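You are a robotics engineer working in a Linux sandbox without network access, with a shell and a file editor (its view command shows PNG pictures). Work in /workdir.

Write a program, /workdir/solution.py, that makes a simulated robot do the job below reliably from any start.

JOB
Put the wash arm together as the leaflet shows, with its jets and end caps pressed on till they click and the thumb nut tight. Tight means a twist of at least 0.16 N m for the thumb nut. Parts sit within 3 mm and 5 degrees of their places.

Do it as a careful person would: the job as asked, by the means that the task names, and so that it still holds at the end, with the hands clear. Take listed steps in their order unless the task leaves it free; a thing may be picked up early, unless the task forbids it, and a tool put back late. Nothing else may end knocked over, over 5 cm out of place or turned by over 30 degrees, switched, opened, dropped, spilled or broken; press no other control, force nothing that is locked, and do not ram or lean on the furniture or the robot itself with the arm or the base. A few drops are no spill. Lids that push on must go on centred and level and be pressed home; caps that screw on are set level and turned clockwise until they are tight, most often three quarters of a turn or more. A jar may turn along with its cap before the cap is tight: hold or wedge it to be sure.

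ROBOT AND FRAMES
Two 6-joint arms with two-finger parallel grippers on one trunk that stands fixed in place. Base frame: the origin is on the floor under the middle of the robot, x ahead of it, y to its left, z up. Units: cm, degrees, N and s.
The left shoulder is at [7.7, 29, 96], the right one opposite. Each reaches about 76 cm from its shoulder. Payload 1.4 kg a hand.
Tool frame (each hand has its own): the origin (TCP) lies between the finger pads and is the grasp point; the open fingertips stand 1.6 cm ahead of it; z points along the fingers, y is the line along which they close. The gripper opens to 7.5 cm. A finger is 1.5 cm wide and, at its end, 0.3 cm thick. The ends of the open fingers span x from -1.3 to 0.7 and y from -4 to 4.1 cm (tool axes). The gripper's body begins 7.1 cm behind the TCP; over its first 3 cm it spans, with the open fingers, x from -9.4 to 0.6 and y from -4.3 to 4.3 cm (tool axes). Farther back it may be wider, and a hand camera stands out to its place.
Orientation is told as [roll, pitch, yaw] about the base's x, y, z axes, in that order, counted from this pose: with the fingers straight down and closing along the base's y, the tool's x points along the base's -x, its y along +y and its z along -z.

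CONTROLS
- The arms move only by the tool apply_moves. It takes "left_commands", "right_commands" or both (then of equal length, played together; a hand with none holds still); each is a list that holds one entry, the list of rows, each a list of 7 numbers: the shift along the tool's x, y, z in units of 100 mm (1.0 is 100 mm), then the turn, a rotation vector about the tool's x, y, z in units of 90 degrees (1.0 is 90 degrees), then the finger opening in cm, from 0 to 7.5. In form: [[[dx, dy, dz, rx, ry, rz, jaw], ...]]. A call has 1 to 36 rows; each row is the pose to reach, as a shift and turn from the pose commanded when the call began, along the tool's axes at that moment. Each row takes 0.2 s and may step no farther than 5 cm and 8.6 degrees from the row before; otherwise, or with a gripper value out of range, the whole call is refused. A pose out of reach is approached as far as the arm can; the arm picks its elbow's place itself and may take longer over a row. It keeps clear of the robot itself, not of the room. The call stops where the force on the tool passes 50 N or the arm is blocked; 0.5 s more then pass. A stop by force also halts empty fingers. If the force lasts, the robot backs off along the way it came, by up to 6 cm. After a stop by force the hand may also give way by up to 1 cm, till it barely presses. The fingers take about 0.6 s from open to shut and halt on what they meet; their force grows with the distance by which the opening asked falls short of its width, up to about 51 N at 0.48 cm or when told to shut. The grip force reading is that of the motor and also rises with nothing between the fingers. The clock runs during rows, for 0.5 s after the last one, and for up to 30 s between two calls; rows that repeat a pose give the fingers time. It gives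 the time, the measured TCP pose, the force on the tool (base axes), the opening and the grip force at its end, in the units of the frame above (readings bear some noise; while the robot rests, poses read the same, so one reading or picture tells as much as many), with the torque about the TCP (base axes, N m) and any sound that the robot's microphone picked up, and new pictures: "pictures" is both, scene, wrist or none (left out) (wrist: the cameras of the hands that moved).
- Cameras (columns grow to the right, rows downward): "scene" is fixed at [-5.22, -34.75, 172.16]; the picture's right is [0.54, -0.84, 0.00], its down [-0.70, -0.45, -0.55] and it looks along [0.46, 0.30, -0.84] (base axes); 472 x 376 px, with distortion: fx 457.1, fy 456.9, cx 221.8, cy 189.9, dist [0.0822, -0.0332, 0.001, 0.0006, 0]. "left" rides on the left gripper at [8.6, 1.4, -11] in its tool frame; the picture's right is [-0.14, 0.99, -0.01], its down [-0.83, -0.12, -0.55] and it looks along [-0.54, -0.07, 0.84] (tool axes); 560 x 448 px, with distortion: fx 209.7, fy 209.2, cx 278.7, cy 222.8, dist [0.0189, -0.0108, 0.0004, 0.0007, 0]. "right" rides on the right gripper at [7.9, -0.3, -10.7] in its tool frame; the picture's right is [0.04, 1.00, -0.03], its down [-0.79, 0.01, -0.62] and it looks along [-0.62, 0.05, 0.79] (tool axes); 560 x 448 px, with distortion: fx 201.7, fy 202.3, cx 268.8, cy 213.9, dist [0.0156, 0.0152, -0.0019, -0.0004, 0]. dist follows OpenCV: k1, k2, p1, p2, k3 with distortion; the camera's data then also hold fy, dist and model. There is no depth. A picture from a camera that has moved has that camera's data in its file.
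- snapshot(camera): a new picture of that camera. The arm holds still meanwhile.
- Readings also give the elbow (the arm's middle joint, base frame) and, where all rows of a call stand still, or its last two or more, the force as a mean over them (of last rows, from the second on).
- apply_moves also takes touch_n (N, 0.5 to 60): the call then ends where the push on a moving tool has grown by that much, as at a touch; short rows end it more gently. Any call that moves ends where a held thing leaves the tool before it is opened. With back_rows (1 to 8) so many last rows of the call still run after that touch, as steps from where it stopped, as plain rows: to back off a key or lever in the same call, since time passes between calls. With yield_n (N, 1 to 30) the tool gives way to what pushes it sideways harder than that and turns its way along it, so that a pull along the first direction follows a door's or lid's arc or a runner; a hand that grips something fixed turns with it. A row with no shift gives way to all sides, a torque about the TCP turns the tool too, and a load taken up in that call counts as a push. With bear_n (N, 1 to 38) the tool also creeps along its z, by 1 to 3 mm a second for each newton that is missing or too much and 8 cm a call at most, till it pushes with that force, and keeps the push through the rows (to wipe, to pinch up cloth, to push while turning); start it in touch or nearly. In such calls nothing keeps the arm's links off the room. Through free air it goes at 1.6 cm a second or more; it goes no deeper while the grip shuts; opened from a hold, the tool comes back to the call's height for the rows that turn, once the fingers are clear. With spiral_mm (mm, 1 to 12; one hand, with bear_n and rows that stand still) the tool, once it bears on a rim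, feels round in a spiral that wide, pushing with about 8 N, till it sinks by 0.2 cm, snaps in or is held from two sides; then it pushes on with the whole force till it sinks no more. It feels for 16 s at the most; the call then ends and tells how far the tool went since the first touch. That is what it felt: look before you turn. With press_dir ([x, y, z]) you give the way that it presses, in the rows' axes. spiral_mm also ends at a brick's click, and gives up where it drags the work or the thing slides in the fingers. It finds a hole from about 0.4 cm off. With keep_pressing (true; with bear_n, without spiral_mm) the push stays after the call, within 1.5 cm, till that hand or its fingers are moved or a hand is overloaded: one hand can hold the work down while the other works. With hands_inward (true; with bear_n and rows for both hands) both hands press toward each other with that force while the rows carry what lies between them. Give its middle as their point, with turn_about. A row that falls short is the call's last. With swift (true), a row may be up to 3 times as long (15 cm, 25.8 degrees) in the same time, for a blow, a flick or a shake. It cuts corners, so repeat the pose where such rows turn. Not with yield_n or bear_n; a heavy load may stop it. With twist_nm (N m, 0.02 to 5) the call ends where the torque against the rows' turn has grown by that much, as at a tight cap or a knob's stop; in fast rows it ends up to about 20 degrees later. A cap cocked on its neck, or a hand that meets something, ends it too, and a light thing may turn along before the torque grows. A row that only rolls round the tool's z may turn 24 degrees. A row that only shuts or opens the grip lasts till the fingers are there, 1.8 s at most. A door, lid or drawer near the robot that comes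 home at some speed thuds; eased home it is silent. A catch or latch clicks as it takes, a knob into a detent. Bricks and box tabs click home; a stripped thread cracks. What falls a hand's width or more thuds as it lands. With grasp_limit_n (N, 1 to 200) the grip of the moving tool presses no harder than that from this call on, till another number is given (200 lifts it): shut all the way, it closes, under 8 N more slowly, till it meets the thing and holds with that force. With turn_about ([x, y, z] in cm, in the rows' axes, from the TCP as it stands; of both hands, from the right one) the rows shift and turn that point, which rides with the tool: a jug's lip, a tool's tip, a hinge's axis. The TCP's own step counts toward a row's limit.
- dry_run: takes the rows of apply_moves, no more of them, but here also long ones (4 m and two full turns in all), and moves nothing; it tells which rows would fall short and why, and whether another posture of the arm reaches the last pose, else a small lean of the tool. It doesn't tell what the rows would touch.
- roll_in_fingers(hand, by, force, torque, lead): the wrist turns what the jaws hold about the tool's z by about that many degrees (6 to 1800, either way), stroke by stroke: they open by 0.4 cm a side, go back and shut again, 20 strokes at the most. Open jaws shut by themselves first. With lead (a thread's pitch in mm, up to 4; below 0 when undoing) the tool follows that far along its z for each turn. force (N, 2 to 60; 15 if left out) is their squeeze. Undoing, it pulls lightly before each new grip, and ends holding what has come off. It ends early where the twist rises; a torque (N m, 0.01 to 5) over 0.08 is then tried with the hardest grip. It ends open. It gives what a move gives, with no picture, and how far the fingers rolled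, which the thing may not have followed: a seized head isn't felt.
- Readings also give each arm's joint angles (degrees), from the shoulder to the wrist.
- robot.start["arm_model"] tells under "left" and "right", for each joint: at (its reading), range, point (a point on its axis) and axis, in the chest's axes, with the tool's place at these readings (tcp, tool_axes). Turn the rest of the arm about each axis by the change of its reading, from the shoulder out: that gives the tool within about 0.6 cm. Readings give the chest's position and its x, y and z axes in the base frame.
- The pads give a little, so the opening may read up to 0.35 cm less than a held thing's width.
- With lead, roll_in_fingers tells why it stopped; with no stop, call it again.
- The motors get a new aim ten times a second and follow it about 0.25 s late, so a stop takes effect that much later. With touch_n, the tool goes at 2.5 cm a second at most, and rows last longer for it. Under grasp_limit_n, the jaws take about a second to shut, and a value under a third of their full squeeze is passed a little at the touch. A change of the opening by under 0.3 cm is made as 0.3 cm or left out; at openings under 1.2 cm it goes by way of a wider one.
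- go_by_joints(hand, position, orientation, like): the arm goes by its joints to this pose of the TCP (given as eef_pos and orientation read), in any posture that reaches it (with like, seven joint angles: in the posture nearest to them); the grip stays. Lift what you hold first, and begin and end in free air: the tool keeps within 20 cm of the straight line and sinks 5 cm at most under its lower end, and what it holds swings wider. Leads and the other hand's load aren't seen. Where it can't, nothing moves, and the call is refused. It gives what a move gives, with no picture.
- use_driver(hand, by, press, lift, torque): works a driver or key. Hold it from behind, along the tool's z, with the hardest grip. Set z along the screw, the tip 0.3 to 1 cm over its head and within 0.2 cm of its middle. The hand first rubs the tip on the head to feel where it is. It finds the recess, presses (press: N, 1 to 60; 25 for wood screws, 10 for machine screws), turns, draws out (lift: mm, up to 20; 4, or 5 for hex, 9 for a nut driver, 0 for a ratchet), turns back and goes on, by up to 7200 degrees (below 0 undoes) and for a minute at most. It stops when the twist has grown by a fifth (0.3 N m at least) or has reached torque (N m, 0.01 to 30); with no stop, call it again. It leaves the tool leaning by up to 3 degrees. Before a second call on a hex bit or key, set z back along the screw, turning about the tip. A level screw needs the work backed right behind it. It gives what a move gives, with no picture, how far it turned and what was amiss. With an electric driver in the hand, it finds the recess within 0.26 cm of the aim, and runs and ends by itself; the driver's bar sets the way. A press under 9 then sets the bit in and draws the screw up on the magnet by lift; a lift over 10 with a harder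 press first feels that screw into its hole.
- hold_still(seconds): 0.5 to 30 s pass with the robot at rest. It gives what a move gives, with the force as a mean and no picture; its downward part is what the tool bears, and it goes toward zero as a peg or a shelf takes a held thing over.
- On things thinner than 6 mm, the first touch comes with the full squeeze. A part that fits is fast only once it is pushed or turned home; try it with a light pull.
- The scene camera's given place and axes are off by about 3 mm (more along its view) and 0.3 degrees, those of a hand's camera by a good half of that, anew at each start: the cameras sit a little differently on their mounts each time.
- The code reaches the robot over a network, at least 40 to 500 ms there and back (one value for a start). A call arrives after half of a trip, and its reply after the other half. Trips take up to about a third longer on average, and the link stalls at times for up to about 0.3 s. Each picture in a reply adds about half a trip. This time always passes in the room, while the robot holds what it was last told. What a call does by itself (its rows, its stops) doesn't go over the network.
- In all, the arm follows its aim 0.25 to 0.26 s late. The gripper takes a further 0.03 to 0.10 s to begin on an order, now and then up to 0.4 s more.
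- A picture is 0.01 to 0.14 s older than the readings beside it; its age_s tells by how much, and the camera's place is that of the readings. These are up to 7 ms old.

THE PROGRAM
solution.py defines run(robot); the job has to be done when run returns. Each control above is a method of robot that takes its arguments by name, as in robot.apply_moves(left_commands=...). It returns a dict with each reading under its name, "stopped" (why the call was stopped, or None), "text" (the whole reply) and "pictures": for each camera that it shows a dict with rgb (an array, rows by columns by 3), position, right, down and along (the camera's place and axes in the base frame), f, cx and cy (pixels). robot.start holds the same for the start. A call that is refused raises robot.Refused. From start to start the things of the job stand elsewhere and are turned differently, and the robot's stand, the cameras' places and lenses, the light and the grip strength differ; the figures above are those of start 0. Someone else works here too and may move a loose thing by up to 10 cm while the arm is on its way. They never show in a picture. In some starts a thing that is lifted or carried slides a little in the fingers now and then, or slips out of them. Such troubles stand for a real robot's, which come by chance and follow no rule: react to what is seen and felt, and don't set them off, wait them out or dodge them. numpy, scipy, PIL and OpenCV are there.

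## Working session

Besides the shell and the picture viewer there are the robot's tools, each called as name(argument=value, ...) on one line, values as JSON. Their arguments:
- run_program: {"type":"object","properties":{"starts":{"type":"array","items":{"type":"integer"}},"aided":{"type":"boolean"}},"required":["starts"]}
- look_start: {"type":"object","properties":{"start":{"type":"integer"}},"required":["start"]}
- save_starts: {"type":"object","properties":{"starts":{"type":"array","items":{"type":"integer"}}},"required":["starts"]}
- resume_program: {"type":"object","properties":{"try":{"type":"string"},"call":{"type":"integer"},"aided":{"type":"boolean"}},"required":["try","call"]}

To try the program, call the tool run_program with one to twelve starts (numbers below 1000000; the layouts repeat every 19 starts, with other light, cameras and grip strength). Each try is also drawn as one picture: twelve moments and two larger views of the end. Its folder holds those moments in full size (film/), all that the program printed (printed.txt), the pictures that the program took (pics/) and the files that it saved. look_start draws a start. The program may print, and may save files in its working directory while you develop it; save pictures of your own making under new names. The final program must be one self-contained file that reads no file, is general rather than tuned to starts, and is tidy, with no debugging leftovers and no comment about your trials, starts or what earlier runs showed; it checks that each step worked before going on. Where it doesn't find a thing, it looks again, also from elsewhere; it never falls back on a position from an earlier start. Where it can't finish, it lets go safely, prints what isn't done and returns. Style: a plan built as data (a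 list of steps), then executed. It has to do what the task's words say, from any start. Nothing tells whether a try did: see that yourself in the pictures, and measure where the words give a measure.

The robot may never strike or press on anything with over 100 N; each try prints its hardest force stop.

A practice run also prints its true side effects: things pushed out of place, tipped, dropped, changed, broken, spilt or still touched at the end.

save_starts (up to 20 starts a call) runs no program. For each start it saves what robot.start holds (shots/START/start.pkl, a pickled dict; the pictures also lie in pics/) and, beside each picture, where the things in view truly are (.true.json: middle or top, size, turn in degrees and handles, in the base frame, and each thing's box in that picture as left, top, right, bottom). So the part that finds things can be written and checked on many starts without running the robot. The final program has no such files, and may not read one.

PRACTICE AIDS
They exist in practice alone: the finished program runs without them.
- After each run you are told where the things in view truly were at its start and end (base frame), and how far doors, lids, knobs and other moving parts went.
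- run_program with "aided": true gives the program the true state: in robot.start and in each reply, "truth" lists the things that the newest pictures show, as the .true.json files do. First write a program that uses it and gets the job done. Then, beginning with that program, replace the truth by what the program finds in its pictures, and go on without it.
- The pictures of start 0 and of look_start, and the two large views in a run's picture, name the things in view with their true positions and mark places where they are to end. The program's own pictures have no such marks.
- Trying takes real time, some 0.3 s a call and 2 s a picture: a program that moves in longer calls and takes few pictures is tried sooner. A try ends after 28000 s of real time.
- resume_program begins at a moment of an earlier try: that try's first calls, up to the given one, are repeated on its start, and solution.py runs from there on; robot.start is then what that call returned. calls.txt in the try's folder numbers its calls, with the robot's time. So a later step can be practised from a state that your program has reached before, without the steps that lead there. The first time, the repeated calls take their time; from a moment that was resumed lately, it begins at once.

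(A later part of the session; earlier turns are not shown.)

```bash
cd /workdir && cat src/3_view.py; cat dev/hook.py; cat dev/tr.sh; cat build.py
```

```text
# ---------------------------------------------------------------- pictures

def sample(image, pixels):
    pixels = np.asarray(pixels, np.float32)
    values = cv2.remap(image, pixels.reshape(len(pixels), -1, 2), None, cv2.INTER_LINEAR,
                       borderMode=cv2.BORDER_REPLICATE)
    return values.reshape(pixels.shape[:-1] + image.shape[2:])


def blur(image, sigma):
    return cv2.GaussianBlur(image, (0, 0), sigma)


def hull(pixels):
    return cv2.convexHull(np.float32(pixels))[:, 0]


def contour(pixels, count):
    """Evenly spaced points round some pixels, and their outward normals."""
    ring = hull(pixels).astype(float)
    ring = np.vstack([ring, ring[:1]])
    run = np.r_[0, np.cumsum(length(np.diff(ring, axis=0)))]
    stops = np.linspace(0, run[-1], count, endpoint=False)
    points = np.c_[np.interp(stops, run, ring[:, 0]), np.interp(stops, run, ring[:, 1])]
    along = np.roll(points, -1, 0) - np.roll(points, 1, 0)
    return points, along[:, ::-1] * [1, -1] / (length(along)[:, None] + 1e-9)


def finger_corners(side, opening, sections):
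    return np.array([(x, side * (opening / 2 + 0.065 + y), z) for z, back, front, thickness in sections
                     for x in (back, front) for y in (0, thickness)])


class View:
    """One picture of a hand camera; pose is the camera's place in the table frame."""
    CELL = 0.2
    RANGE = 52.0

    def __init__(self, picture, mount, opening):
        self.focal = np.array([picture["f"], picture.get("fy", picture["f"])])
        self.middle = np.array([picture["cx"], picture["cy"]])
        self.distortion = np.array(picture.get("dist", np.zeros(5)), float)
        rgb = np.float32(picture["rgb"])
        self.size = np.array(rgb.shape[1::-1])
        self.pose = mount
        self.free = self.beside_gripper(opening)
        some = rgb[::4, ::4].reshape(-1, 3)
        some = some[some.max(1) <= max(250, np.percentile(some.max(1), 50))]
        white = np.median(some[some.min(1) >= np.percentile(some.min(1), 75)], axis=0)
        self.colour = rgb / np.maximum(white, 1)
        self.shade = np.log(self.colour.mean(2) + 0.1)

    def beside_gripper(self, opening):
        """A mask that is 1 where the gripper leaves the view free."""
        mask = np.ones(self.size[::-1], np.uint8)
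        solids = [list(itertools.product((-9.4, 0.7), (-4.5, 4.5), (-6.4, -10.5)))]
        for side, k in itertools.product((-1, 1), range(len(FINGER) - 1)):
            solids.append(finger_corners(side, opening, FINGER[k:k + 2]))
        for corners in solids:
            cv2.fillConvexPoly(mask, np.int32(hull(self.project(corners)).round()), 0)
        return np.float32(cv2.erode(mask, np.ones((5, 5)), borderValue=0))

    def project(self, points):
        local = (np.asarray(points, float) - self.pose[:3, 3]) @ self.pose[:3, :3]
        depth = np.maximum(local[..., 2], 0.5)
        x, y = local[..., 0] / depth, local[..., 1] / depth
        k1, k2, p1, p2, k3 = self.distortion
        r = np.minimum(x * x + y * y, 3.5)
        stretch = 1 + r * (k1 + r * (k2 + r * k3)) + np.clip(2 * (p1 * y + p2 * x), -0.1, 0.1)
        return np.stack([x * stretch + p2 * r, y * stretch + p1 * r], -1) * self.focal + self.middle

    def ground(self, pixels, height):
        """Where the rays through some pixels meet a level."""
        plain = (np.reshape(pixels, (-1, 1, 2)) - self.middle) / self.focal
        if not len(plain):
            return np.zeros((0, 3))
        plain = cv2.undistortPointsIter(plain, np.eye(3), self.distortion, None, None, (3, 30, 1e-8))
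        rays = np.c_[plain[:, 0], np.ones(len(plain))] @ self.pose[:3, :3].T
        return self.pose[:3, 3] + rays * (height - self.pose[2, 3]) / np.minimum(rays[:, 2:], -0.02)

    def distance(self, points):
        return length(points - self.pose[:3, 3])

    def steepness(self, points):
        return (self.pose[2, 3] - points[..., 2]) / self.distance(points)

    def sharpness(self, points):
        """Pixels to the cm at some points."""
        return self.focal[0] / self.distance(points)

    def plainness(self, kind, foot):
        """The size in pixels of the least detail that a shape is told by."""
        shape = SHAPES[kind]
        return ((shape.bore or 0.2) if shape.steel else shape.radius) * self.sharpness(foot) * self.steepness(foot)

    def shows(self, points):
        near = (self.distance(points) < self.RANGE) & (self.steepness(points) > 0.25)
        return near & (sample(self.free, self.project(points)) > 0.5)

    def blobs(self):
        """For each shape, the pixels at which something of its size and colour shows."""
        ahead = direction(bearing(np.cross(UP, self.pose[:3, 0])) + np.pi)
        depth, width = np.mgrid[-8:54:self.CELL, -48:48:self.CELL]
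        plane = (np.r_[self.pose[:2, 3], 1.8] + depth[..., None] * ahead
                 + width[..., None] * np.cross(UP, ahead))
        pixels = self.project(plane)
        valid = self.shows(plane)
        colour = sample(blur(self.colour, 0.7), pixels)
        shade = np.log(colour.mean(2) + 0.1)
        red, green, blue = cv2.split(colour / (colour.max(2, keepdims=True) + 0.1))
        _, saturation, value = cv2.split(cv2.cvtColor(colour + 0.03, cv2.COLOR_RGB2HSV))
        likeness = {
            "wash jet": np.maximum(blue - np.maximum(red, green), 0),
            "wide jet": np.maximum(red - np.maximum(green, blue), 0),
            "thrust ring": np.maximum(green - np.maximum(red, blue), 0),
            "thumb nut": np.maximum(np.minimum(red, green) - blue, 0),
            "end cap": np.clip(1.3 - 3 * saturation, 0, 1) * np.clip(2.6 - 3.5 * value, 0, 1),
            "nozzle": shade,
        }
        found = {}
        for kind, shape in SHAPES.items():
            radius = shape.radius if kind in likeness else shape.bore
            sigma = max(0.8 * radius, 0.28) / self.CELL
            smooth = blur(likeness.get(kind, -shade), sigma)
            xx, xy, yy = (cv2.Sobel(smooth, -1, 2 - k, k) / 4 for k in range(3))
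            peak = -((xx + yy) / 2 + np.hypot((xx - yy) / 2, xy)) * sigma ** 2
            top = (peak == cv2.dilate(peak, np.ones((7, 7)))) & (peak > 0.015) & valid
            found[kind] = pixels[top][np.argsort(-peak[top])[:80 if shape.steel else 14]]
        return found

    def roughness(self, spot):
        """A cost that is near 0 where the table looks bare all round a spot."""
        disc = spot + CIRCLE[:, None] * np.linspace(0, 3, 13)[:, None]
        colour = np.log(sample(blur(self.colour, 1.2), self.project(disc)) + 0.1)
        steps = np.abs(colour[:, 2:] - colour[:, :-2]).max((1, 2))
        return np.percentile(steps, 85) / 0.02 + 10 * (1 - self.shows(disc).mean())

    def fingertip(self, side, opening):
        """The pixel of a finger's foremost inner corner, or None; pose has to be the mount's."""
        corners = finger_corners(side, opening, FINGER[:2])
        points, normals = contour(self.project(corners), 120)
        tip = self.project(corners[2])
        used = length(points - tip) < 14
        move, _, quality = self.fit_edges(points[used], normals[used], np.ones(used.sum(), bool), 8, 100)
        return tip + move if quality > 0.75 else None

    def silhouette(self, kind, foot, scale):
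        rings = [CIRCLE * radius + UP * height for radius, height in SHAPES[kind].profile]
        return self.project(foot + scale * np.vstack(rings))

    def measure(self, kind, foot, scale, seed, free=None, search=2.0, least=0.63, sure=False):
        """Fits a shape's edges near the seed pixel; gives its pixel, or None if it isn't there."""
        shape = SHAPES[kind]
        free = self.free if free is None else free
        shift = seed - self.project(foot + UP * shape.centre * scale)

        def ring(radius):
            return self.project(foot + scale * (UP * shape.height + CIRCLE * radius))

        outer = ring(shape.radius - 0.03) if shape.flat else self.silhouette(kind, foot, scale)
        curves = [contour(outer, 40)] + [contour(ring(shape.bore), 24) for _ in range(shape.bore > 0)]
        points, normals = (np.vstack(part) for part in zip(*curves))
        hollow = np.arange(len(points)) >= 40
        radius = length(curves[0][0] - curves[0][0].mean(0)).mean()
        if shape.steel and shape.bore:
            points, normals, hollow, search = points[hollow], normals[hollow], hollow[hollow], search + radius
        shown = sample(free, points + shift) > 0.5
        if shown.mean() < (0.8 if shape.steel else 0.35):
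            return None
        move, growth, quality = self.fit_edges(points[shown] + shift, normals[shown], hollow[shown],
                                               search + 0.2 * radius)
        if quality < least or np.abs(growth).max() > 0.8 + 0.1 * radius:
            return None
        if shape.steel or sure:
            return seed + move

        def tint(radius):
            pixels = ring(radius) + shift + move
            pixels = pixels[sample(free, pixels) >= sample(free, pixels).max()]
            median = np.median(sample(self.colour, pixels), axis=0) + np.float32(0.03)
            return cv2.cvtColor(median[None, None], cv2.COLOR_RGB2HSV)[0, 0]

        hue, saturation, value = tint((max(shape.bore, 0.5) + shape.profile[-1][0]) / 2)
        holed = tint(0.2)[2] < 0.75 * value
        if shape.hue:
            right = abs(wrap(hue - shape.hue[0], 360)) < shape.hue[1] and saturation > 0.2
        else:
            right = saturation < 0.3 and shape.grey[0] < value < shape.grey[1] and holed == (shape.bore > 0)
        return seed + move if right else None

    def fit_edges(self, points, normals, hollow, search, firmness=3.0):
        """Shifts curves onto the picture's edges; the hollow points have to be darker inside.

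        Gives the shift, how much outline and hole had to swell, and how well the edges agree.
        """
        def step(middles, half):
            inner, outer = (sample(self.colour, middles + side * normals) for side in (-half, half))
            darker = np.log((outer.sum(-1) + 0.3) / (inner.sum(-1) + 0.3))
            return np.where(hollow, np.maximum(darker, 0), length(outer - inner) / (0.4 + 0.1 * (outer + inner).sum(-1)))

        ticks = np.linspace(-search, search, 2 * int(np.clip(1.5 * search, 4, 14)) + 1)
        shifts = np.stack(np.meshgrid(ticks, ticks), -1).reshape(-1, 2)
        score = np.sqrt(step(points + shifts[:, None], 1.0)).mean(1)
        fit = np.r_[shifts[np.argmax(score * (1 - 0.1 * (length(shifts) / search) ** 2))], 0, 0]
        slopes = np.c_[normals, ~hollow, hollow]
        tolerance = 0.5 + 0.01 * np.ptp(points, axis=0).max()
        for reach in (2.5, 1.8, 1.8):
            ticks = np.arange(-reach - 0.5, reach + 0.6, 0.25)[:, None]
            swell = (slopes[:, 2:] @ fit[2:] + ticks)[..., None]
            edges = step(points + fit[:2] + normals * swell, 0.75)
            peak = np.argmax(edges * np.exp(-0.5 * (ticks / reach) ** 2), axis=0)
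            contrast = edges[peak, np.arange(len(peak))]
            crest = np.maximum(edges - 0.6 * contrast, 1e-9) * (np.abs(ticks - ticks[peak, 0]) < 1.6)
            offset = (crest * ticks).sum(0) / crest.sum(0)
            weight = np.minimum(contrast / 0.07, 1) / (1 + (offset / tolerance) ** 2)
            stiffness = np.array([0, 0, firmness, firmness])
            fit += np.linalg.solve(slopes.T * weight @ slopes + np.diag(stiffness + 0.1),
                                   slopes.T * weight @ offset - stiffness * fit)
        return fit[:2], fit[2:], weight.mean()


def find_rows(points, stations, slack):
    """The likeliest (middle, angle) of a row of marks at the stations, among some points."""
    stations = np.sort(stations)
    first, second = np.triu_indices(len(points), 1)
    span = length(points[second] - points[first])
    guesses = []
    for a, b in itertools.combinations(stations, 2):
        near = np.abs(span / (b - a) - 1) < slack
        if b - a < 0.3 * np.ptp(stations) or not near.any():
            continue
        start, step = points[first[near]], (points[second] - points[first])[near] / (b - a)
        places = np.r_[stations, (stations[1:] + stations[:-1]) / 2, 0]
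        for bend in np.linspace(-1, 1, 5) * slack / 50:
            along = places - a + bend * (places - a) * (places - b)
            spots = start[:, None] + step[:, None] * along[:, None]
            hit = np.exp(-(cKDTree(points).query(spots)[0] / 0.45) ** 2)
            score = hit[:, :len(stations)].sum(1) - hit[:, len(stations):-1].sum(1)
            guesses += [(score[k], spots[k, -1], bearing(step[k])) for k in np.argsort(-score)[:3]]
    rows = []
    for score, middle, angle in sorted(guesses, key=lambda guess: -guess[0]):
        if score > 0.62 * len(stations) and all(length(middle - other) > 1.5 for other, _ in rows):
            rows.append((middle, angle))
    return rows[:3]
# ======== dev hook
import sys as _sys, os as _os, pickle as _pk, time as _time, traceback as _tb
_sys.path.insert(0,'/workdir/dev')
np.set_printoptions(suppress=True,linewidth=200,precision=2)
_LOG=[];_G=dict(n=0,truth=[],job=None,t=0,calls=0)
_print=print
def print(*a):
    with open('trace.txt','a') as f: _print(*a,file=f)
    if str(a[0])[0] not in ' [=': _print(str(a[0])[-400:].replace('; trying again',''))
def _pack(r):
    r=dict(r);r['pictures']={k:{**p,'rgb':cv2.imencode('.png',p['rgb'])[1]} for k,p in (r.get('pictures') or {}).items()};return r
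class _Rob:
    def __init__(s,r): s.r=r;s.start=r.start;s.Refused=r.Refused
    def __getattr__(s,n):
        def f(**k):
            r=getattr(s.r,n)(**k);_LOG.append((n,k,_pack(r)));_G['t']=r.get('t',_G['t']);_G['calls']+=1
            if r.get('pictures') and 'truth' in r: _G['truth']=r['truth']
            if r.get('heard'): print('   HEARD',r['heard'],'call',_G['calls'])
            if r.get('stopped') or 'out of reach' in r['text']: print('   STOP',r.get('stopped'),'call',_G['calls'])
            return r
        return f
def _short(a):
    if isinstance(a,Arm): return a.side[0].upper()
    if isinstance(a,Thing): return a.name+(str(_G['job'].world.point(a).round(1)) if a in _G['job'].world.things else '')
    if isinstance(a,Step): return f'{a.part}@{a.along}'
    if isinstance(a,float): return '%.0f'%(a/DEG)
    return '' if callable(a) else str(a)
def _trace(cls,n):
    f=getattr(cls,n)
    def g(s,*a,**k):
        print(f"[{_G['calls']} {_G['t']:.0f}s]",n,*map(_short,a));return f(s,*a,**k)
    setattr(cls,n,g)
for _n in 'pick hand_over click_on slide_on start_on hold_down press_home leave recover stand_up straighten survey forget gauge tighten nip_up'.split():
    if hasattr(Job,_n): _trace(Job,_n)
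_tw=Arm.twist
def _tw2(s): print('   twist',_tw(s),'w',s.width);return _tw(s)
Arm.twist=_tw2
_look=World.look
def _rel(p,c,a): d=np.array(p)-c;u=direction(a%np.pi);return np.array([d@u,d@np.cross(UP,u),d[2]])
def _look2(W,arm,pic):
    v=_look(W,arm,pic);_G['n']+=1;im=pic['rgb'][...,::-1].copy()
    for t in W.things:
        for m in t.marks:
            if t.holder not in(None,arm): continue
            p=v.project(W.centre(t,m));c=(0,255,0) if m in t.seen else (0,0,255) if m in t.missed else (0,255,255)
            cv2.circle(im,tuple(np.int32(np.clip(p,-99,999)*8)),10,c,-1,cv2.LINE_AA,3)
    fr=[f.name for f in _tb.extract_stack() if hasattr(Job,f.name) or hasattr(Arm,f.name)];fr=[f for f in fr if f not in('play','do','fetch','settle')][-2:]
    cv2.putText(im,f"{_G['n']} {'.'.join(fr)}",(4,16),0,.5,(255,0,255));cv2.imwrite(f"dbg/{_G['n']:03d}.jpg",im,[1,92])
    w=W.wash_arm;s=f"  #{_G['n']} c{_G['calls']} {arm.side[0]} {'.'.join(fr)} pad{arm.pad()} w{arm.width:.2f}"
    if w: s+=f" wash {len(w.seen)}/{len(w.missed)}"
    o=[t for t in W.things if t is not w];s+=f" parts {sum(len(t.seen) for t in o)}/{sum(len(t.missed) for t in o)}"
    if arm.load and w:
        L=arm.load;e=_rel(W.point(L),W.point(w),W.angle(w));s+=f" load {len(L.seen)}/{len(L.missed)} in{apply(L.grip,W.state[L][:3])} rel{e}"
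        T=_G['truth'];tw=[t for t in T if t['name']=='wash arm'];tl=[t for t in T if t['name']==L.name]
        if tw and tl:
            tw=tw[0];tl=min(tl,key=lambda t:length(np.array(t['centre'][:2])-W.point(L)[:2]))
            s+=f" TRUE{_rel(np.r_[tl['centre'][:2],tl['centre'][2]-tl['size'][2]/2],np.r_[tw['centre'][:2],tw['foot_top_z'][0]],tw['yaw']*DEG)} tilt {tl['tilt']}"
    elif 'pick' in fr and o:
        t=min(o,key=lambda t:length(W.point(t)-arm.pad()));s+=f" off{arm.pad()-W.point(t,0,GRASP_HEIGHTS.get(t.name,0))} {len(t.seen)}/{len(t.missed)}"
    for t in W.things:
        if t.holder is w and w: s+=f" {t.name[:5]} {len(t.seen)}/{len(t.missed)} z{W.state[t][2]/W.scale:.2f}"+(f" a{W.state[t][3]/DEG%180:.1f}" if t.name in ROWS else f" off{arm.pad()-W.point(t,0,1.2)}")
    for t in _G['truth']:
        if t['name'] in SHAPES and t['tilt']>5: s+=f" TILT {t['name']} {t['centre']} {t['tilt']}"
    print(s);return v
World.look=_look2
class _P(_pk.Pickler):
    def persistent_id(s,o):
        if isinstance(o,_Rob): return 'robot'
        if isinstance(o,type) and globals().get(o.__name__) is o and o.__module__==Job.__module__: return o.__name__
class _U(_pk.Unpickler):
    def persistent_load(s,k): return _G['robot'] if k=='robot' else globals()[k]
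_do=Job.do
def _do2(s,step):
    k=[i for i,p in enumerate(PLAN) if p is step][0];print(f"=== STEP {k} {_short(step)} call {_G['calls']} t {_G['t']:.0f} scale {s.world.scale:.3f}")
    with open(f'dbg/step{k}.pkl','wb') as f: _P(f).dump((s,_G['calls'],_G['n']))
    return _do(s,step)
Job.do=_do2
_init=Job.__init__
def _init2(s,robot):
    _G['job']=s
    if RESUME:
        j,_G['calls'],_G['n']=_U(open(f'/workdir/runs/{RESUME[0]}/dbg/step{RESUME[1]}.pkl','rb')).load();s.__dict__.update(dict(doubts=[],choice=(),failures=Counter(),turned=0.0),**j.__dict__);s.steps=PLAN[RESUME[-1]:]
    else: _init(s,robot)
Job.__init__=_init2
_run=run;RESUME=None
def run(robot):
    _os.makedirs('dbg',exist_ok=True);open('trace.txt','w');_G['robot']=r=_Rob(robot);_G['truth']=robot.start.get('truth',[]);t0=_time.time()
    try: _run(r)
    except Exception: print(_tb.format_exc())
    finally:
        _pk.dump((_pack(robot.start),_LOG),open('log.pkl','wb'));print(f"END calls {_G['calls']} pics {_G['n']} t {_G['t']:.0f} real {_time.time()-t0:.0f} cpu {_time.process_time():.0f}")
#!/bin/bash
# tr.sh RUN from to : compact trace
awk "/$2/,/$3/" /workdir/runs/$1/trace.txt | sed 's/ parts [0-9/]*//; s/  */ /g; s/in\[[^]]*\]//; s/\[ /[/g' | cut -c1-${4:-170}
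import glob,sys
s='\n\n'.join(open(f).read().rstrip('\n')+'\n' for f in sorted(glob.glob('/workdir/src/*.py')))
open('/workdir/dev/sol.py','w').write(s)
if 'lib' not in sys.argv:
    if 'dev' in sys.argv: s+='\n\n'+open('/workdir/dev/hook.py').read()+'\n'+'\n'.join(a for a in sys.argv[2:])+'\n'
    open('/workdir/solution.py','w').write(s)
```

```bash
cd /workdir && dev/tr.sh 021_start5 "STEP 15" "END" 150 | head -120
```

```text
=== STEP 15 thumb nut@0.0 call 575 t 1369 scale 1.082
[575 1369s] tighten thumb nut@0.0
[575 1369s] hold_down R
 #255 c577 r hold_down.travel pad[58.63 3.16 13.48] w0.00 wash 5/0 rinse 0/1 z4.48 a90.6 thumb 1/0 z7.91 off[8.01 -14.71 3.62]
 #256 c578 r hold_down.travel pad[58.77 3.22 9.76] w0.00 wash 5/0 rinse 0/1 z4.48 a90.6 thumb 0/0 z7.91 off[8.15 -14.66 -0.1 ]
 #257 c579 r set_finger_on.hover pad[58.64 2.86 5.46] w0.00 wash 5/0 rinse 0/0 z4.48 a90.6 thumb 0/0 z7.90 off[8.02 -15.02 -4.4 ]
 #258 c580 r set_finger_on.hover pad[58.76 2.95 5.07] w0.00 wash 5/0 rinse 0/0 z4.48 a90.6 thumb 0/0 z7.90 off[8.15 -14.93 -4.79]
 #259 c584 r hold_down.bear pad[58.47 2.86 4.23] w0.00 wash 5/0 rinse 0/0 z4.48 a90.6 thumb 0/0 z7.90 off[8.02 -14.85 -5.63]
 #260 c585 l tighten.travel pad[50.01 17.23 13.28] w6.02 wash 9/1 rinse 0/3 z4.48 a90.6 thumb 1/0 z7.89 off[-0.45 -0.52 3.44]
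 #261 c586 l take_hold.hover pad[50.51 17.89 9.94] w6.02 wash 10/0 rinse 0/4 z4.49 a90.6 thumb 1/0 z7.90 off[0.07 0.14 0.09]
 twist 0.0 w 3.07
 #262 c596 l take_hold.hover pad[50.62 17.69 9.98] w6.08 wash 10/0 rinse 0/3 z4.49 a90.6 thumb 1/0 z7.83 off[0.16 -0.14 0.2 ]
 twist 0.06 w 3.14
 #263 c606 l take_hold.hover pad[50.45 17.82 9.87] w6.02 wash 10/0 rinse 0/3 z4.49 a90.6 thumb 1/0 z7.78 off[-0.06 -0.03 0.16]
 twist 0.08 w 3.14
 #264 c613 l take_hold.hover pad[50.56 17.89 9.53] w6.02 wash 10/0 rinse 0/3 z4.49 a90.6 thumb 1/0 z7.71 off[-0.04 0.07 -0.11]
 twist 0.02 w 3.07
 #265 c622 l take_hold.hover pad[50.56 17.72 9.6 ] w6.08 wash 10/0 rinse 0/3 z4.49 a90.6 thumb 1/0 z7.65 off[-0.06 -0.19 0.03]
 twist 0.02 w 3.14
 #266 c632 l take_hold.hover pad[50.71 17.88 9.73] w6.02 wash 10/0 rinse 0/4 z4.49 a90.6 thumb 1/0 z7.60 off[0.1 -0.01 0.21]
 twist 0.08 w 3.14
 #267 c642 l take_hold.hover pad[50.54 17.84 9.7 ] w6.02 wash 10/0 rinse 0/2 z4.49 a90.6 thumb 1/0 z7.54 off[-0.09 -0.05 0.24]
 twist 0.06 w 3.07
 #268 c652 l take_hold.hover pad[50.72 17.9 9.52] w6.08 wash 10/0 rinse 0/3 z4.49 a90.6 thumb 1/0 z7.49 off[0.14 0.03 0.12]
 twist 0.06 w 3.14
 #269 c661 l take_hold.hover pad[50.56 17.89 9.52] w6.02 wash 10/0 rinse 0/3 z4.50 a90.6 thumb 1/0 z7.44 off[0.05 0.03 0.17]
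 twist 0.04 w 3.1
 #270 c668 l take_hold.hover pad[50.56 17.83 9.3 ] w6.02 wash 10/0 rinse 0/3 z4.50 a90.6 thumb 1/0 z7.37 off[0.06 -0.04 0.04]
 twist 0.05 w 3.1
 #271 c675 l take_hold.hover pad[50.59 17.91 9.13] w6.08 wash 10/0 rinse 0/3 z4.50 a90.6 thumb 1/0 z7.30 off[0.17 0.05 -0.07]
 twist 0.06 w 3.14
 #272 c685 l take_hold.hover pad[50.38 17.95 9.1 ] w6.05 wash 10/0 rinse 0/3 z4.50 a90.5 thumb 1/0 z7.24 off[0.05 0.14 -0.03]
 twist 0.06 w 3.1
 #273 c693 l take_hold.hover pad[50.32 17.78 9.08] w6.02 wash 9/1 rinse 0/3 z4.50 a90.5 thumb 1/0 z7.18 off[-0.01 -0.02 0.02]
 twist 0.06 w 3.1
 #274 c700 l take_hold.hover pad[50.43 17.84 9.01] w6.02 wash 10/0 rinse 0/4 z4.50 a90.5 thumb 1/0 z7.11 off[0.17 0.06 0.01]
 STOP stopped in row 34 (left hand): the held thing left the tool; the commanded pose is now the measured one call 705
thumb nut: stopped in row 34 (left hand): the held thing left the tool; the commanded pose is now the measured one
[705 1800s] recover
 #275 c709 r recover.rise pad[63.28 4.87 32.57] w0.99 wash 0/0 rinse 0/0 z4.50 a90.5 thumb 0/0 z7.11 off[13.02 -12.9 23.58]
 #276 c714 l recover.rise pad[49.7 17.92 12.45] w0.99 wash 0/3 rinse 1/6 z4.50 a90.5 thumb 0/1 z7.11 off[-0.56 0.24 3.46]
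[714 1818s] tighten thumb nut@0.0
[714 1818s] hold_down R
 #277 c718 r hold_down.travel pad[60.31 3.78 21.85] w0.00 wash 0/0 rinse 0/1 z4.50 a90.5 thumb 0/0 z7.11 off[10.04 -13.91 12.86]
 #278 c719 r hold_down.travel pad[61.24 4.33 17.83] w0.00 wash 0/0 rinse 0/1 z4.50 a90.5 thumb 0/0 z7.11 off[10.97 -13.35 8.84]
 #279 c720 r set_finger_on.hover pad[61.56 4.62 14.45] w0.00 wash 0/0 rinse 0/0 z4.50 a90.5 thumb 0/0 z7.11 off[11.3 -13.06 5.45]
 #280 c721 r set_finger_on.hover pad[61.79 4.83 13.36] w0.00 wash 0/0 rinse 0/0 z4.50 a90.5 thumb 0/0 z7.11 off[11.52 -12.86 4.37]
 #281 c727 r hold_down.bear pad[60.01 4.2 7.77] w0.00 wash 1/3 rinse 0/0 z4.50 a90.5 thumb 0/0 z7.12 off[9.55 -13.19 -1.23]
thumb nut: the fingers slid off the end cap
[727 1848s] recover
 #282 c731 r recover.rise pad[62.79 5.53 34.75] w0.99 wash 0/0 rinse 0/0 z4.50 a90.5 thumb 0/0 z7.12 off[12.34 -11.86 25.75]
[731 1857s] forget
[731 1857s] survey
 #283 c733 l look_at.travel pad[35.65 18.26 16.99] w0.00 wash 0/0 rinse 0/0 z4.87 a90.5 thumb 0/0 z7.70 off[-14.81 0.87 8.09]
 #284 c734 l look_at.travel pad[43.89 12.7 16.06] w0.00 wash 8/0 rinse 0/0 z4.78 a90.5 thumb 0/0 z7.55 off[-5.79 -2.83 7.13]
 #285 c735 l look_at.travel pad[49.46 15.32 18.6 ] w0.00 wash 8/0 rinse 2/4 z4.57 a90.5 thumb 1/0 z7.21 off[-0.59 -0.22 9.63]
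 #286 c736 l look_at.travel pad[35.61 41.29 16.87] w0.00 wash 8/0 rinse 0/1 z4.57 a90.5 thumb 0/1 z7.21 off[-14.36 25.6 7.9 ]
 #287 c737 l look_at.travel pad[46.89 45.63 17.36] w0.00 wash 4/0 rinse 0/0 z4.54 a90.5 thumb 0/0 z7.16 off[-3.17 29.96 8.38]
 #288 c738 l look_at.travel pad[40.14 29.9 16.89] w0.00 wash 10/0 rinse 2/1 z4.54 a90.5 thumb 0/1 z7.16 off[-9.89 14.24 7.91]
 STOP None call 740
thumb nut: the right hand fell short
[740 1886s] recover
 #289 c745 r recover.rise pad[21.45 -28.27 25.99] w0.99 wash 0/0 rinse 0/0 z4.54 a90.5 thumb 0/0 z7.16 off[-28.58 -43.93 17.01]
[745 1896s] tighten thumb nut@0.0
[745 1896s] hold_down R
 #290 c748 r hold_down.travel pad[58.08 1.4 13.36] w0.00 wash 5/0 rinse 0/1 z4.53 a90.5 thumb 1/0 z7.15 off[8.05 -14.08 4.37]
 #291 c749 r hold_down.travel pad[58.39 1.16 9.92] w0.00 wash 5/0 rinse 0/1 z4.52 a90.5 thumb 0/0 z7.14 off[8.27 -14.3 0.94]
 #292 c750 r set_finger_on.hover pad[57.99 0.66 5.03] w0.00 wash 5/0 rinse 0/0 z4.53 a90.5 thumb 0/0 z7.15 off[7.89 -14.82 -3.95]
 #293 c751 r set_finger_on.hover pad[57.99 0.8 4.34] w0.00 wash 5/0 rinse 0/0 z4.53 a90.5 thumb 0/0 z7.15 off[7.89 -14.69 -4.64]
 #294 c755 r hold_down.bear pad[58.07 0.74 4.05] w0.00 wash 4/0 rinse 0/0 z4.53 a90.5 thumb 0/0 z7.15 off[8.17 -14.61 -4.93]
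 #295 c756 l tighten.travel pad[49.48 14.88 12.64] w6.05 wash 10/0 rinse 1/3 z4.51 a90.5 thumb 1/0 z7.12 off[-0.56 -0.48 3.64]
 #296 c757 l take_hold.hover pad[50.08 15.3 8.98] w6.05 wash 10/0 rinse 1/3 z4.52 a90.5 thumb 1/0 z7.13 off[0.04 -0.04 -0.01]
 STOP stopped in row 29 (left hand): the held thing left the tool; the commanded pose is now the measured one call 759
thumb nut: stopped in row 29 (left hand): the held thing left the tool; the commanded pose is now the measured one
[759 1939s] recover
 #297 c763 r recover.rise pad[63.52 2.91 32.6 ] w0.99 wash 0/0 rinse 0/0 z4.52 a90.5 thumb 0/0 z7.13 off[13.48 -12.43 23.61]
 #298 c768 l recover.rise pad[49.67 14.99 12.53] w0.99 wash 2/0 rinse 0/6 z4.51 a90.5 thumb 0/1 z7.12 off[-0.47 -0.48 3.53]
[768 1958s] tighten thumb nut@0.0
[768 1958s] hold_down R
 #299 c772 r hold_down.travel pad[60.27 1.6 22.14] w0.00 wash 0/0 rinse 0/1 z4.51 a90.5 thumb 0/0 z7.12 off[10.13 -13.87 13.13]
 #300 c773 r hold_down.travel pad[61.29 2.1 18.08] w0.00 wash 0/0 rinse 0/1 z4.51 a90.5 thumb 0/0 z7.12 off[11.15 -13.37 9.08]
 #301 c774 r set_finger_on.hover pad[61.6 2.34 13.79] w0.00 wash 0/0 rinse 0/0 z4.51 a90.5 thumb 0/0 z7.12 off[11.46 -13.13 4.79]
 #302 c775 r set_finger_on.hover pad[61.83 2.57 12.86] w0.00 wash 0/0 rinse 0/0 z4.51 a90.5 thumb 0/0 z7.12 off[11.69 -12.9 3.86]
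 #303 c781 r hold_down.bear pad[60.14 1.02 6.08] w0.00 wash 1/1 rinse 0/0 z4.51 a90.5 thumb 0/0 z7.12 off[10.07 -14.52 -2.92]
thumb nut: the fingers slid off the end cap
[781 1988s] recover
 #304 c785 r recover.rise pad[64.01 3.23 32.27] w0.99 wash 0/0 rinse 0/0 z4.51 a90.5 thumb 0/0 z7.12 off[13.94 -12.31 23.26]
[785 1996s] forget
[785 1996s] survey
 #305 c787 l look_at.travel pad[35.68 18.33 16.98] w0.00 wash 0/0 rinse 0/0 z4.88 a90.5 thumb 0/0 z7.70 off[-14.39 2.78 8.08]
 #306 c788 l look_at.travel pad[43.94 12.69 16.02] w0.00 wash 9/1 rinse 0/0 z4.77 a90.5 thumb 0/0 z7.54 off[-6.94 -0.8 7.09]
 #307 c789 l look_at.travel pad[50.57 13.32 18.5 ] w0.00 wash 8/0 rinse 1/5 z4.58 a90.5 thumb 1/0 z7.22 off[-0.71 -0.11 9.52]
 #308 c790 l look_at.travel pad[36.77 39.12 16.83] w0.00 wash 7/0 rinse 0/1 z4.56 a90.5 thumb 0/1 z7.20 off[-14.45 25.58 7.85]
 #309 c791 l look_at.travel pad[48.03 43.35 17.36] w0.00 wash 5/0 rinse 0/0 z4.54 a90.5 thumb 0/0 z7.16 off[-3.29 29.81 8.37]
 #310 c792 l look_at.travel pad[41.44 27.68 16.89] w0.00 wash 9/0 rinse 2/1 z4.54 a90.5 thumb 0/1 z7.18 off[-9.82 14.14 7.9 ]
 STOP None call 794
thumb nut: the right hand fell short
[794 2025s] recover
 #311 c799 r recover.rise pad[21.49 -29.15 25.63] w0.99 wash 0/0 rinse 0/0 z4.54 a90.5 thumb 0/0 z7.18 off[-29.78 -42.69 16.64]
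[799 2035s] tighten thumb nut@0.0
[799 2035s] hold_down R
 #312 c802 r hold_down.travel pad[58.87 -1.12 13.43] w0.00 wash 5/0 rinse 0/1 z4.53 a90.5 thumb 1/0 z7.16 off[7.61 -14.44 4.44]
 #313 c803 r hold_down.travel pad[59.03 -1.34 9.65] w0.00 wash 5/0 rinse 0/0 z4.53 a90.5 thumb 0/0 z7.15 off[7.72 -14.64 0.66]
 #314 c804 r set_finger_on.hover pad[58.43 -1.83 4.58] w0.00 wash 5/0 rinse 0/0 z4.53 a90.5 thumb 0/0 z7.16 off[7.12 -15.15 -4.41]
 #315 c805 r set_finger_on.hover pad[58.62 -1.61 4.17] w0.00 wash 5/0 rinse 0/0 z4.53 a90.5 thumb 0/0 z7.15 off[7.32 -14.94 -4.82]
 #316 c810 r hold_down.bear pad[58.61 -1.73 3.64] w0.00 wash 0/4 rinse 0/0 z4.53 a90.5 thumb 0/0 z7.15 off[7.32 -15.06 -5.35]
 #317 c811 l tighten.travel pad[51.17 12.89 12.75] w6.02 wash 10/0 rinse 2/2 z4.52 a90.5 thumb 1/0 z7.14 off[-0.25 -0.44 3.76]
 #318 c812 l take_hold.hover pad[51.46 13.28 9.17] w6.02 wash 10/0 rinse 1/2 z4.53 a90.4 thumb 1/0 z7.15 off[0.05 0.04 0.17]
 STOP stopped in row 24 (left hand): the held thing left the tool; the commanded pose is now the measured one call 814
thumb nut: stopped in row 24 (left hand): the held thing left the tool; the commanded pose is now the measured one
[814 2078s] recover
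 #319 c818 r recover.rise pad[64.17 0.28 31.31] w0.99 wash 0/0 rinse 0/0 z4.53 a90.4 thumb 0/0 z7.15 off[12.76 -12.96 22.31]
 #320 c823 l recover.rise pad[50.83 13.17 12.55] w0.99 wash 0/2 rinse 0/6 z4.53 a90.4 thumb 0/1 z7.15 off[-0.58 -0.07 3.56]
Stopped: gave up on the thumb nut. Not done: tighten thumb nut, straighten rinse arm.
END calls 827 pics 320 t 2109 real 2492 cpu 95
```

```bash
cd /workdir && cat dev/ed.py; ls dev; ls runs | tail -30
```

```text
def sub(p,old,new,n=1):
    p='/workdir/src/'+p if '/' not in p else p;s=open(p).read();assert s.count(old)>=1,('MISSING',old[:60]);assert n==0 or s.count(old)==n,('COUNT',s.count(old),old[:60]);open(p,'w').write(s.replace(old,new))
def between(p,a,b,new):
    p='/workdir/src/'+p if '/' not in p else p;s=open(p).read();assert s.count(a)==1,('COUNT',s.count(a),a);i=s.index(a);j=s.index(b,i+1) if b else len(s);open(p,'w').write(s[:i]+new+s[j:])
__pycache__
a1.py
a2.py
a3.py
a4.py
a5.py
a6.py
a7.py
a8.py
a9.py
b1.py
b2.py
b3.py
b4.py
c1.py
c2.py
c3.py
c4.py
c5.py
c6.py
d1.py
d2.py
e1.py
e2.py
e3.py
e4.py
ed.py
fake.py
g.py
h1.py
hook.py
kin.py
lay.py
leaf2.py
m1.py
n1.py
plot.py
rp.py
s1.py
s2.py
sfm.py
sol.py
tr.sh
vis.py
x_dry.py
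x_j.py
x_nonut.py
x_nut.py
015_start8
016_start14
016_start17
016_start7
017_start0
017_start2
017_start7
018_start1
018_start11
018_start2
018_start3
018_start4
018_start5
018_start6
018_start8
019_start0
020_start8
021_start10
021_start12
021_start13
021_start15
021_start16
021_start17
021_start18
021_start4
021_start5
021_start6
021_start7
021_start9
999_rp
```

```bash
cd /workdir && grep -n "STEP\|^[a-zA-Z]" runs/021_start12/trace.txt | head -40; for r in 4 6 7 9 10 13 15 16 17 18; do echo -n "$r: "; grep "twist\|nip_up" runs/021_start$r/trace.txt | sed 's/.*nip_up.*/N/; s/ *twist //; s/ w.*//' | tr '\n' ' '; echo; done
```

```text
3:=== STEP 0 wash jet@4.8 call 0 t 0 scale 1.026
37:=== STEP 1 wash jet@7.4 call 53 t 123 scale 1.057
60:=== STEP 2 wash jet@10.0 call 89 t 212 scale 1.058
85:=== STEP 3 wash jet@-4.8 call 131 t 310 scale 1.058
101:=== STEP 4 wash jet@-7.4 call 157 t 364 scale 1.062
115:=== STEP 5 wash jet@-10.0 call 177 t 410 scale 1.063
119:wash jet: the wash jet isn't where it was
151:wash jet: the wash jet didn't stay on
205:wash jet: the wash jet doesn't find its seat
215:wash jet: the wash jet isn't where it was
255:wash jet: the wash jet doesn't find its seat
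312:wash jet: the wash jet doesn't find its seat
322:wash jet: the wash jet isn't where it was
325:Stopped: gave up on the wash jet. Not done: click on wash jet, click on wide jet, click on wide jet, click on end cap, click on end cap, slide on bearing sleeve, slide on rinse arm, slide on thrust ring, straighten rinse arm, start on thumb nut, tighten thumb nut, straighten rinse arm.
326:END calls 522 pics 235 t 1094 real 1034 cpu 81
4: 0.1 0.04 0.07 0.03 0.07 0.04 0.07 0.01 0.1 0.01 0.05 0.05 0.01 0.02 0.06 0.04 0.15 N 0.13 0.18 0.18 0.16 0.16 0.23 0.29 N 0.2 0.34 0.33 
6: 0.04 0.06 0.03 0.03 0.07 0.02 0.04 0.07 0.05 0.06 0.02 0.02 0.06 0.03 0.39 N 0.29 0.32 0.32 
7: -0.01 0.06 0.04 -0.01 0.05 0.03 0.02 0.07 0.02 0.04 0.07 0.03 0.21 N 0.25 0.29 0.32 0.31 
9: 0.04 0.05 0.02 0.05 0.03 0.03 0.01 -0.01 0.02 0.04 0.02 0.05 0.03 0.06 0.01 0.37 N 0.27 0.24 0.31 0.37 
10: 0.05 0.05 0.04 0.03 0.03 0.05 0.07 0.05 0.05 0.06 0.06 0.21 N 0.17 0.16 0.18 0.19 0.21 0.48 0.16 N 0.13 0.12 0.14 0.25 0.28 0.41 0.22 N 0.2 0.29 0.23 0.28 0.22 0.18 0.33 N 0.22 0.26 0.25 0.33 0.34 
13: 0.04 0.09 -0.01 0.02 0.07 0.06 0.01 0.04 0.04 0.04 0.04 0.03 0.04 0.08 0.05 0.01 0.22 N 0.23 0.27 0.23 0.24 0.21 0.14 0.2 N 0.22 0.2 0.25 0.23 0.25 0.18 0.21 N 0.21 0.18 0.2 0.25 0.22 0.21 0.21 N 0.22 0.14 0.25 0.25 0.23 0.19 0.21 N 0.19 0.22 0.25 0.23 0.15 0.16 0.2 N 0.18 0.2 0.23 0.21 0.14 0.15 0.18 N 0.19 0.22 0.22 0.23 0.21 0.16 0.21 N 0.23 0.2 0.25 0.22 0.21 0.14 0.25 N 0.25 0.17 0.24 0.24 0.18 0.12 0.17 N 0.17 0.27 0.29 0.22 0.18 0.19 0.18 N 0.2 0.17 0.24 0.21 0.21 0.17 0.28 N 0.15 0.15 0.27 0.21 0.26 0.22 0.22 N 0.24 0.22 0.22 0.24 0.21 0.16 0.21 N 0.24 0.25 0.22 0.21 0.22 0.13 0.22 N 0.15 0.15 0.17 0.22 0.22 0.18 0.22 N 0.19 0.24 0.2 0.22 0.27 0.27 0.2 N 0.15 0.26 0.23 0.28 0.2 0.24 
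15: 0.05 0.07 0.05 0.04 0.02 0.05 0.04 0.07 0.03 0.08 0.05 0.06 0.05 0.02 0.06 0.02 0.51 N 0.26 0.27 0.31 0.32 
16: 0.07 0.05 0.03 0.03 0.07 0.04 0.06 0.02 0.03 -0.01 0.04 0.05 0.03 0.24 N 0.22 0.33 0.35 
17: 0.06 0.06 0.04 0.05 0.03 0.08 0.07 0.06 0.05 0.04 0.0 0.07 0.06 0.05 0.06 0.02 0.27 N 0.14 0.17 0.25 0.32 0.37 
18: 0.01 0.05 0.01 0.06 0.06 0.02 0.04 0.03 0.01 0.02 -0.03 0.02 0.05 0.06 0.05 0.36 N 0.33 0.36 
```

```bash
cd /workdir && ls runs/021_start13; cat runs/021_start13/printed.txt | tail -30; dev/tr.sh 021_start13 "STEP 15" "END" 150 | grep -v twist | sed -n '1,75p' | cut -c1-140
```

```text
calls.txt
dbg
film
film.png
log.pkl
pics
printed.txt
solution.py
trace.txt
END calls 872 pics 254 t 2050 real 3267 cpu 84
=== STEP 15 thumb nut@0.0 call 465 t 1020 scale 0.989
[465 1020s] tighten thumb nut@0.0
[465 1020s] hold_down R
 #212 c467 r hold_down.travel pad[47.08 -7.64 11.93] w0.00 wash 5/0 thumb 0/0 z7.84 off[-6.92 -13.59 2.99] rinse 0/0 z4.41 a90.2
 #213 c468 r hold_down.travel pad[47.3 -7.65 8.47] w0.00 wash 4/0 thumb 0/0 z7.84 off[-6.68 -13.57 -0.46] rinse 0/0 z4.41 a90.2
 #214 c469 r set_finger_on.hover pad[47.14 -7.94 5.41] w0.00 wash 2/0 thumb 0/0 z7.84 off[-6.82 -13.87 -3.52] rinse 0/0 z4.41 a90.2
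 #215 c470 r set_finger_on.hover pad[47.11 -7.84 4.56] w0.00 wash 1/0 thumb 0/0 z7.84 off[-6.86 -13.77 -4.37] rinse 0/0 z4.41 a90.2
 #216 c474 r hold_down.bear pad[47. -7.95 3.88] w0.00 wash 1/0 thumb 0/0 z7.84 off[-6.86 -13.67 -5.06] rinse 0/0 z4.41 a90.2
 #217 c475 l tighten.travel pad[53.55 5.23 12.7 ] w5.80 wash 8/0 thumb 1/0 z7.80 off[-0.4 -0.63 3.81] rinse 2/4 z4.41 a90.2
 #218 c476 l take_hold.hover pad[53.98 5.97 8.82] w5.80 wash 9/0 thumb 1/0 z7.75 off[0. 0.12 -0.03] rinse 0/4 z4.44 a90.0
 #219 c484 l take_hold.hover pad[54.02 5.72 8.73] w5.76 wash 9/0 thumb 1/0 z7.70 off[-0.01 -0.21 -0.07] rinse 1/3 z4.46 a89.9
 #220 c492 l take_hold.hover pad[53.97 5.93 8.59] w5.81 wash 9/0 thumb 1/0 z7.66 off[-0.1 0.02 -0.17] rinse 1/3 z4.47 a89.9
 #221 c500 l take_hold.hover pad[54.13 5.88 8.84] w5.76 wash 9/0 thumb 1/0 z7.62 off[0.06 -0.09 0.12] rinse 1/3 z4.47 a89.8
 #222 c510 l take_hold.hover pad[54.18 5.86 8.77] w5.72 wash 9/0 thumb 1/0 z7.59 off[0.11 -0.13 0.08] rinse 1/3 z4.47 a89.8
 #223 c519 l take_hold.hover pad[54.15 5.96 8.7 ] w5.81 wash 9/0 thumb 1/0 z7.56 off[0.06 -0.05 0.03] rinse 1/3 z4.48 a89.8
 #224 c527 l take_hold.hover pad[54.03 6.08 8.5 ] w5.76 wash 9/0 thumb 1/0 z7.53 off[-0.06 0.09 -0.13] rinse 1/2 z4.48 a89.8
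 #225 c535 l take_hold.hover pad[54.13 5.86 8.68] w5.74 wash 9/0 thumb 1/0 z7.49 off[0.04 -0.15 0.09] rinse 1/3 z4.48 a89.7
 #226 c545 l take_hold.hover pad[54.09 5.97 8.53] w5.80 wash 9/0 thumb 1/0 z7.46 off[0.02 -0.01 -0.03] rinse 1/3 z4.48 a89.7
 #227 c552 l take_hold.hover pad[54.08 6.02 8.51] w5.78 wash 9/0 thumb 1/0 z7.41 off[0.01 0.05 -0.01] rinse 1/3 z4.49 a89.7
 #228 c559 l take_hold.hover pad[54.04 6. 8.5 ] w5.74 wash 9/0 thumb 1/0 z7.38 off[-0.03 0.03 0.02] rinse 1/3 z4.49 a89.7
 #229 c566 l take_hold.hover pad[54.22 5.83 8.71] w5.80 wash 9/0 thumb 1/0 z7.34 off[0.14 -0.16 0.27] rinse 1/3 z4.49 a89.7
 #230 c567 l take_hold.hover pad[54.08 6.02 8.48] w5.80 wash 9/0 thumb 1/0 z7.34 off[-0. 0.04 0.04] rinse 1/3 z4.49 a89.7
 #231 c574 l take_hold.hover pad[54.05 6.06 8.37] w5.76 wash 9/0 thumb 1/0 z7.30 off[-0.02 0.09 -0.04] rinse 1/2 z4.49 a89.7
 #232 c582 l take_hold.hover pad[54.13 5.92 8.39] w5.81 wash 9/0 thumb 1/0 z7.27 off[0.04 -0.08 0.02] rinse 1/3 z4.49 a89.7
 #233 c592 l take_hold.hover pad[54.18 5.96 8.55] w5.72 wash 9/0 thumb 1/0 z7.24 off[0.1 -0.04 0.21] rinse 1/3 z4.49 a89.7
 #234 c602 l take_hold.hover pad[54.04 6.09 8.22] w5.78 wash 9/0 thumb 1/0 z7.20 off[-0.05 0.08 -0.09] rinse 1/2 z4.49 a89.7
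 #235 c611 l take_hold.hover pad[54. 5.94 8.13] w5.81 wash 9/0 thumb 1/0 z7.16 off[-0.09 -0.09 -0.13] rinse 1/3 z4.49 a89.7
[616 1444s] nip_up L 3
 #236 c628 l take_hold.hover pad[54.03 6.05 8.26] w5.72 wash 9/0 thumb 1/0 z7.14 off[-0.07 0.01 0.02] rinse 1/3 z4.49 a89.7
[630 1478s] nip_up L 3
 #237 c642 l take_hold.hover pad[54.17 5.96 8.01] w5.72 wash 9/0 thumb 1/0 z7.12 off[0.07 -0.07 -0.22] rinse 1/3 z4.49 a89.7
[647 1516s] nip_up L 3
 #238 c659 l take_hold.hover pad[54.11 6.1 8.32] w5.74 wash 9/0 thumb 1/0 z7.11 off[-0. 0.03 0.1 ] rinse 1/3 z4.49 a89.7
[661 1550s] nip_up L 3
 #239 c673 l take_hold.hover pad[54.07 6.11 7.92] w5.72 wash 9/0 thumb 1/0 z7.12 off[-0.03 0.07 -0.3 ] rinse 1/2 z4.49 a89.7
 #240 c674 l take_hold.hover pad[54.1 5.95 8.14] w5.72 wash 9/0 thumb 1/0 z7.12 off[0.03 -0.07 -0.09] rinse 1/3 z4.49 a89.6
[676 1588s] nip_up L 3
 #241 c688 l take_hold.hover pad[54.02 6.06 8.26] w5.72 wash 9/0 thumb 1/0 z7.12 off[-0.05 0.06 0.03] rinse 1/2 z4.49 a89.6
[690 1622s] nip_up L 3
 #242 c702 l take_hold.hover pad[53.95 6.03 7.96] w5.72 wash 9/0 thumb 1/0 z7.12 off[-0.09 0.07 -0.26] rinse 1/2 z4.49 a89.6
[707 1660s] nip_up L 3
 #243 c719 l take_hold.hover pad[54.14 5.85 8.37] w5.72 wash 9/0 thumb 1/0 z7.11 off[0.08 -0.14 0.15] rinse 1/3 z4.49 a89.6
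[722 1695s] nip_up L 3
 #244 c734 l take_hold.hover pad[54.08 6.02 8.19] w5.72 wash 9/0 thumb 1/0 z7.11 off[0.02 0.03 -0.03] rinse 1/2 z4.50 a89.6
[736 1729s] nip_up L 3
 #245 c748 l take_hold.hover pad[53.97 5.99 8.11] w5.72 wash 9/0 thumb 1/0 z7.12 off[-0.1 -0.02 -0.11] rinse 1/3 z4.50 a89.6
[752 1766s] nip_up L 3
 #246 c764 l take_hold.hover pad[54.15 5.97 8.22] w5.74 wash 9/0 thumb 1/0 z7.12 off[0.08 -0.04 -0. ] rinse 1/3 z4.50 a89.6
[767 1801s] nip_up L 3
 #247 c779 l take_hold.hover pad[54.07 6.11 8.24] w5.74 wash 9/0 thumb 1/0 z7.12 off[-0. 0.09 0.01] rinse 1/2 z4.50 a89.6
[782 1836s] nip_up L 3
 #248 c794 l take_hold.hover pad[54.01 5.99 8.21] w5.74 wash 9/0 thumb 1/0 z7.12 off[-0.07 -0.03 -0.02] rinse 1/3 z4.50 a89.6
[796 1870s] nip_up L 3
 #249 c808 l take_hold.hover pad[54.1 6.02 8.22] w5.74 wash 9/0 thumb 1/0 z7.12 off[0.01 -0.02 -0.01] rinse 1/3 z4.50 a89.6
[810 1904s] nip_up L 3
 #250 c822 l take_hold.hover pad[54.13 6.12 8.12] w5.74 wash 8/0 thumb 1/0 z7.12 off[0.06 0.1 -0.11] rinse 1/2 z4.50 a89.6
[825 1940s] nip_up L 3
 #251 c837 l take_hold.hover pad[54.13 5.98 8.34] w5.74 wash 9/0 thumb 1/0 z7.10 off[0.04 -0.04 0.13] rinse 1/3 z4.50 a89.6
[839 1975s] nip_up L 3
 #252 c851 l take_hold.hover pad[53.99 6.03 8.2 ] w5.74 wash 9/0 thumb 1/0 z7.11 off[-0.09 0.01 -0.02] rinse 1/3 z4.50 a89.6
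[854 2010s] nip_up L 3
 #253 c865 l tighten.rise pad[53.07 6.15 10.4 ] w5.74 wash 5/0 thumb 1/0 z7.09 off[-1.09 0.19 2.2 ] rinse 2/4 z4.50 a89.7
=== STEP 16 rinse arm@0.0 call 869 t 2038 scale 0.989
[869 2038s] straighten rinse arm@0.0
 #254 c871 l skew.travel pad[48.16 9.23 13.37] w7.51 wash 10/0 thumb 1/0 z7.10 off[-5.95 3.28 5.16] rinse 4/1 z4.50 a90.1
END calls 872 pics 254 t 2050 real 3267 cpu 84
```

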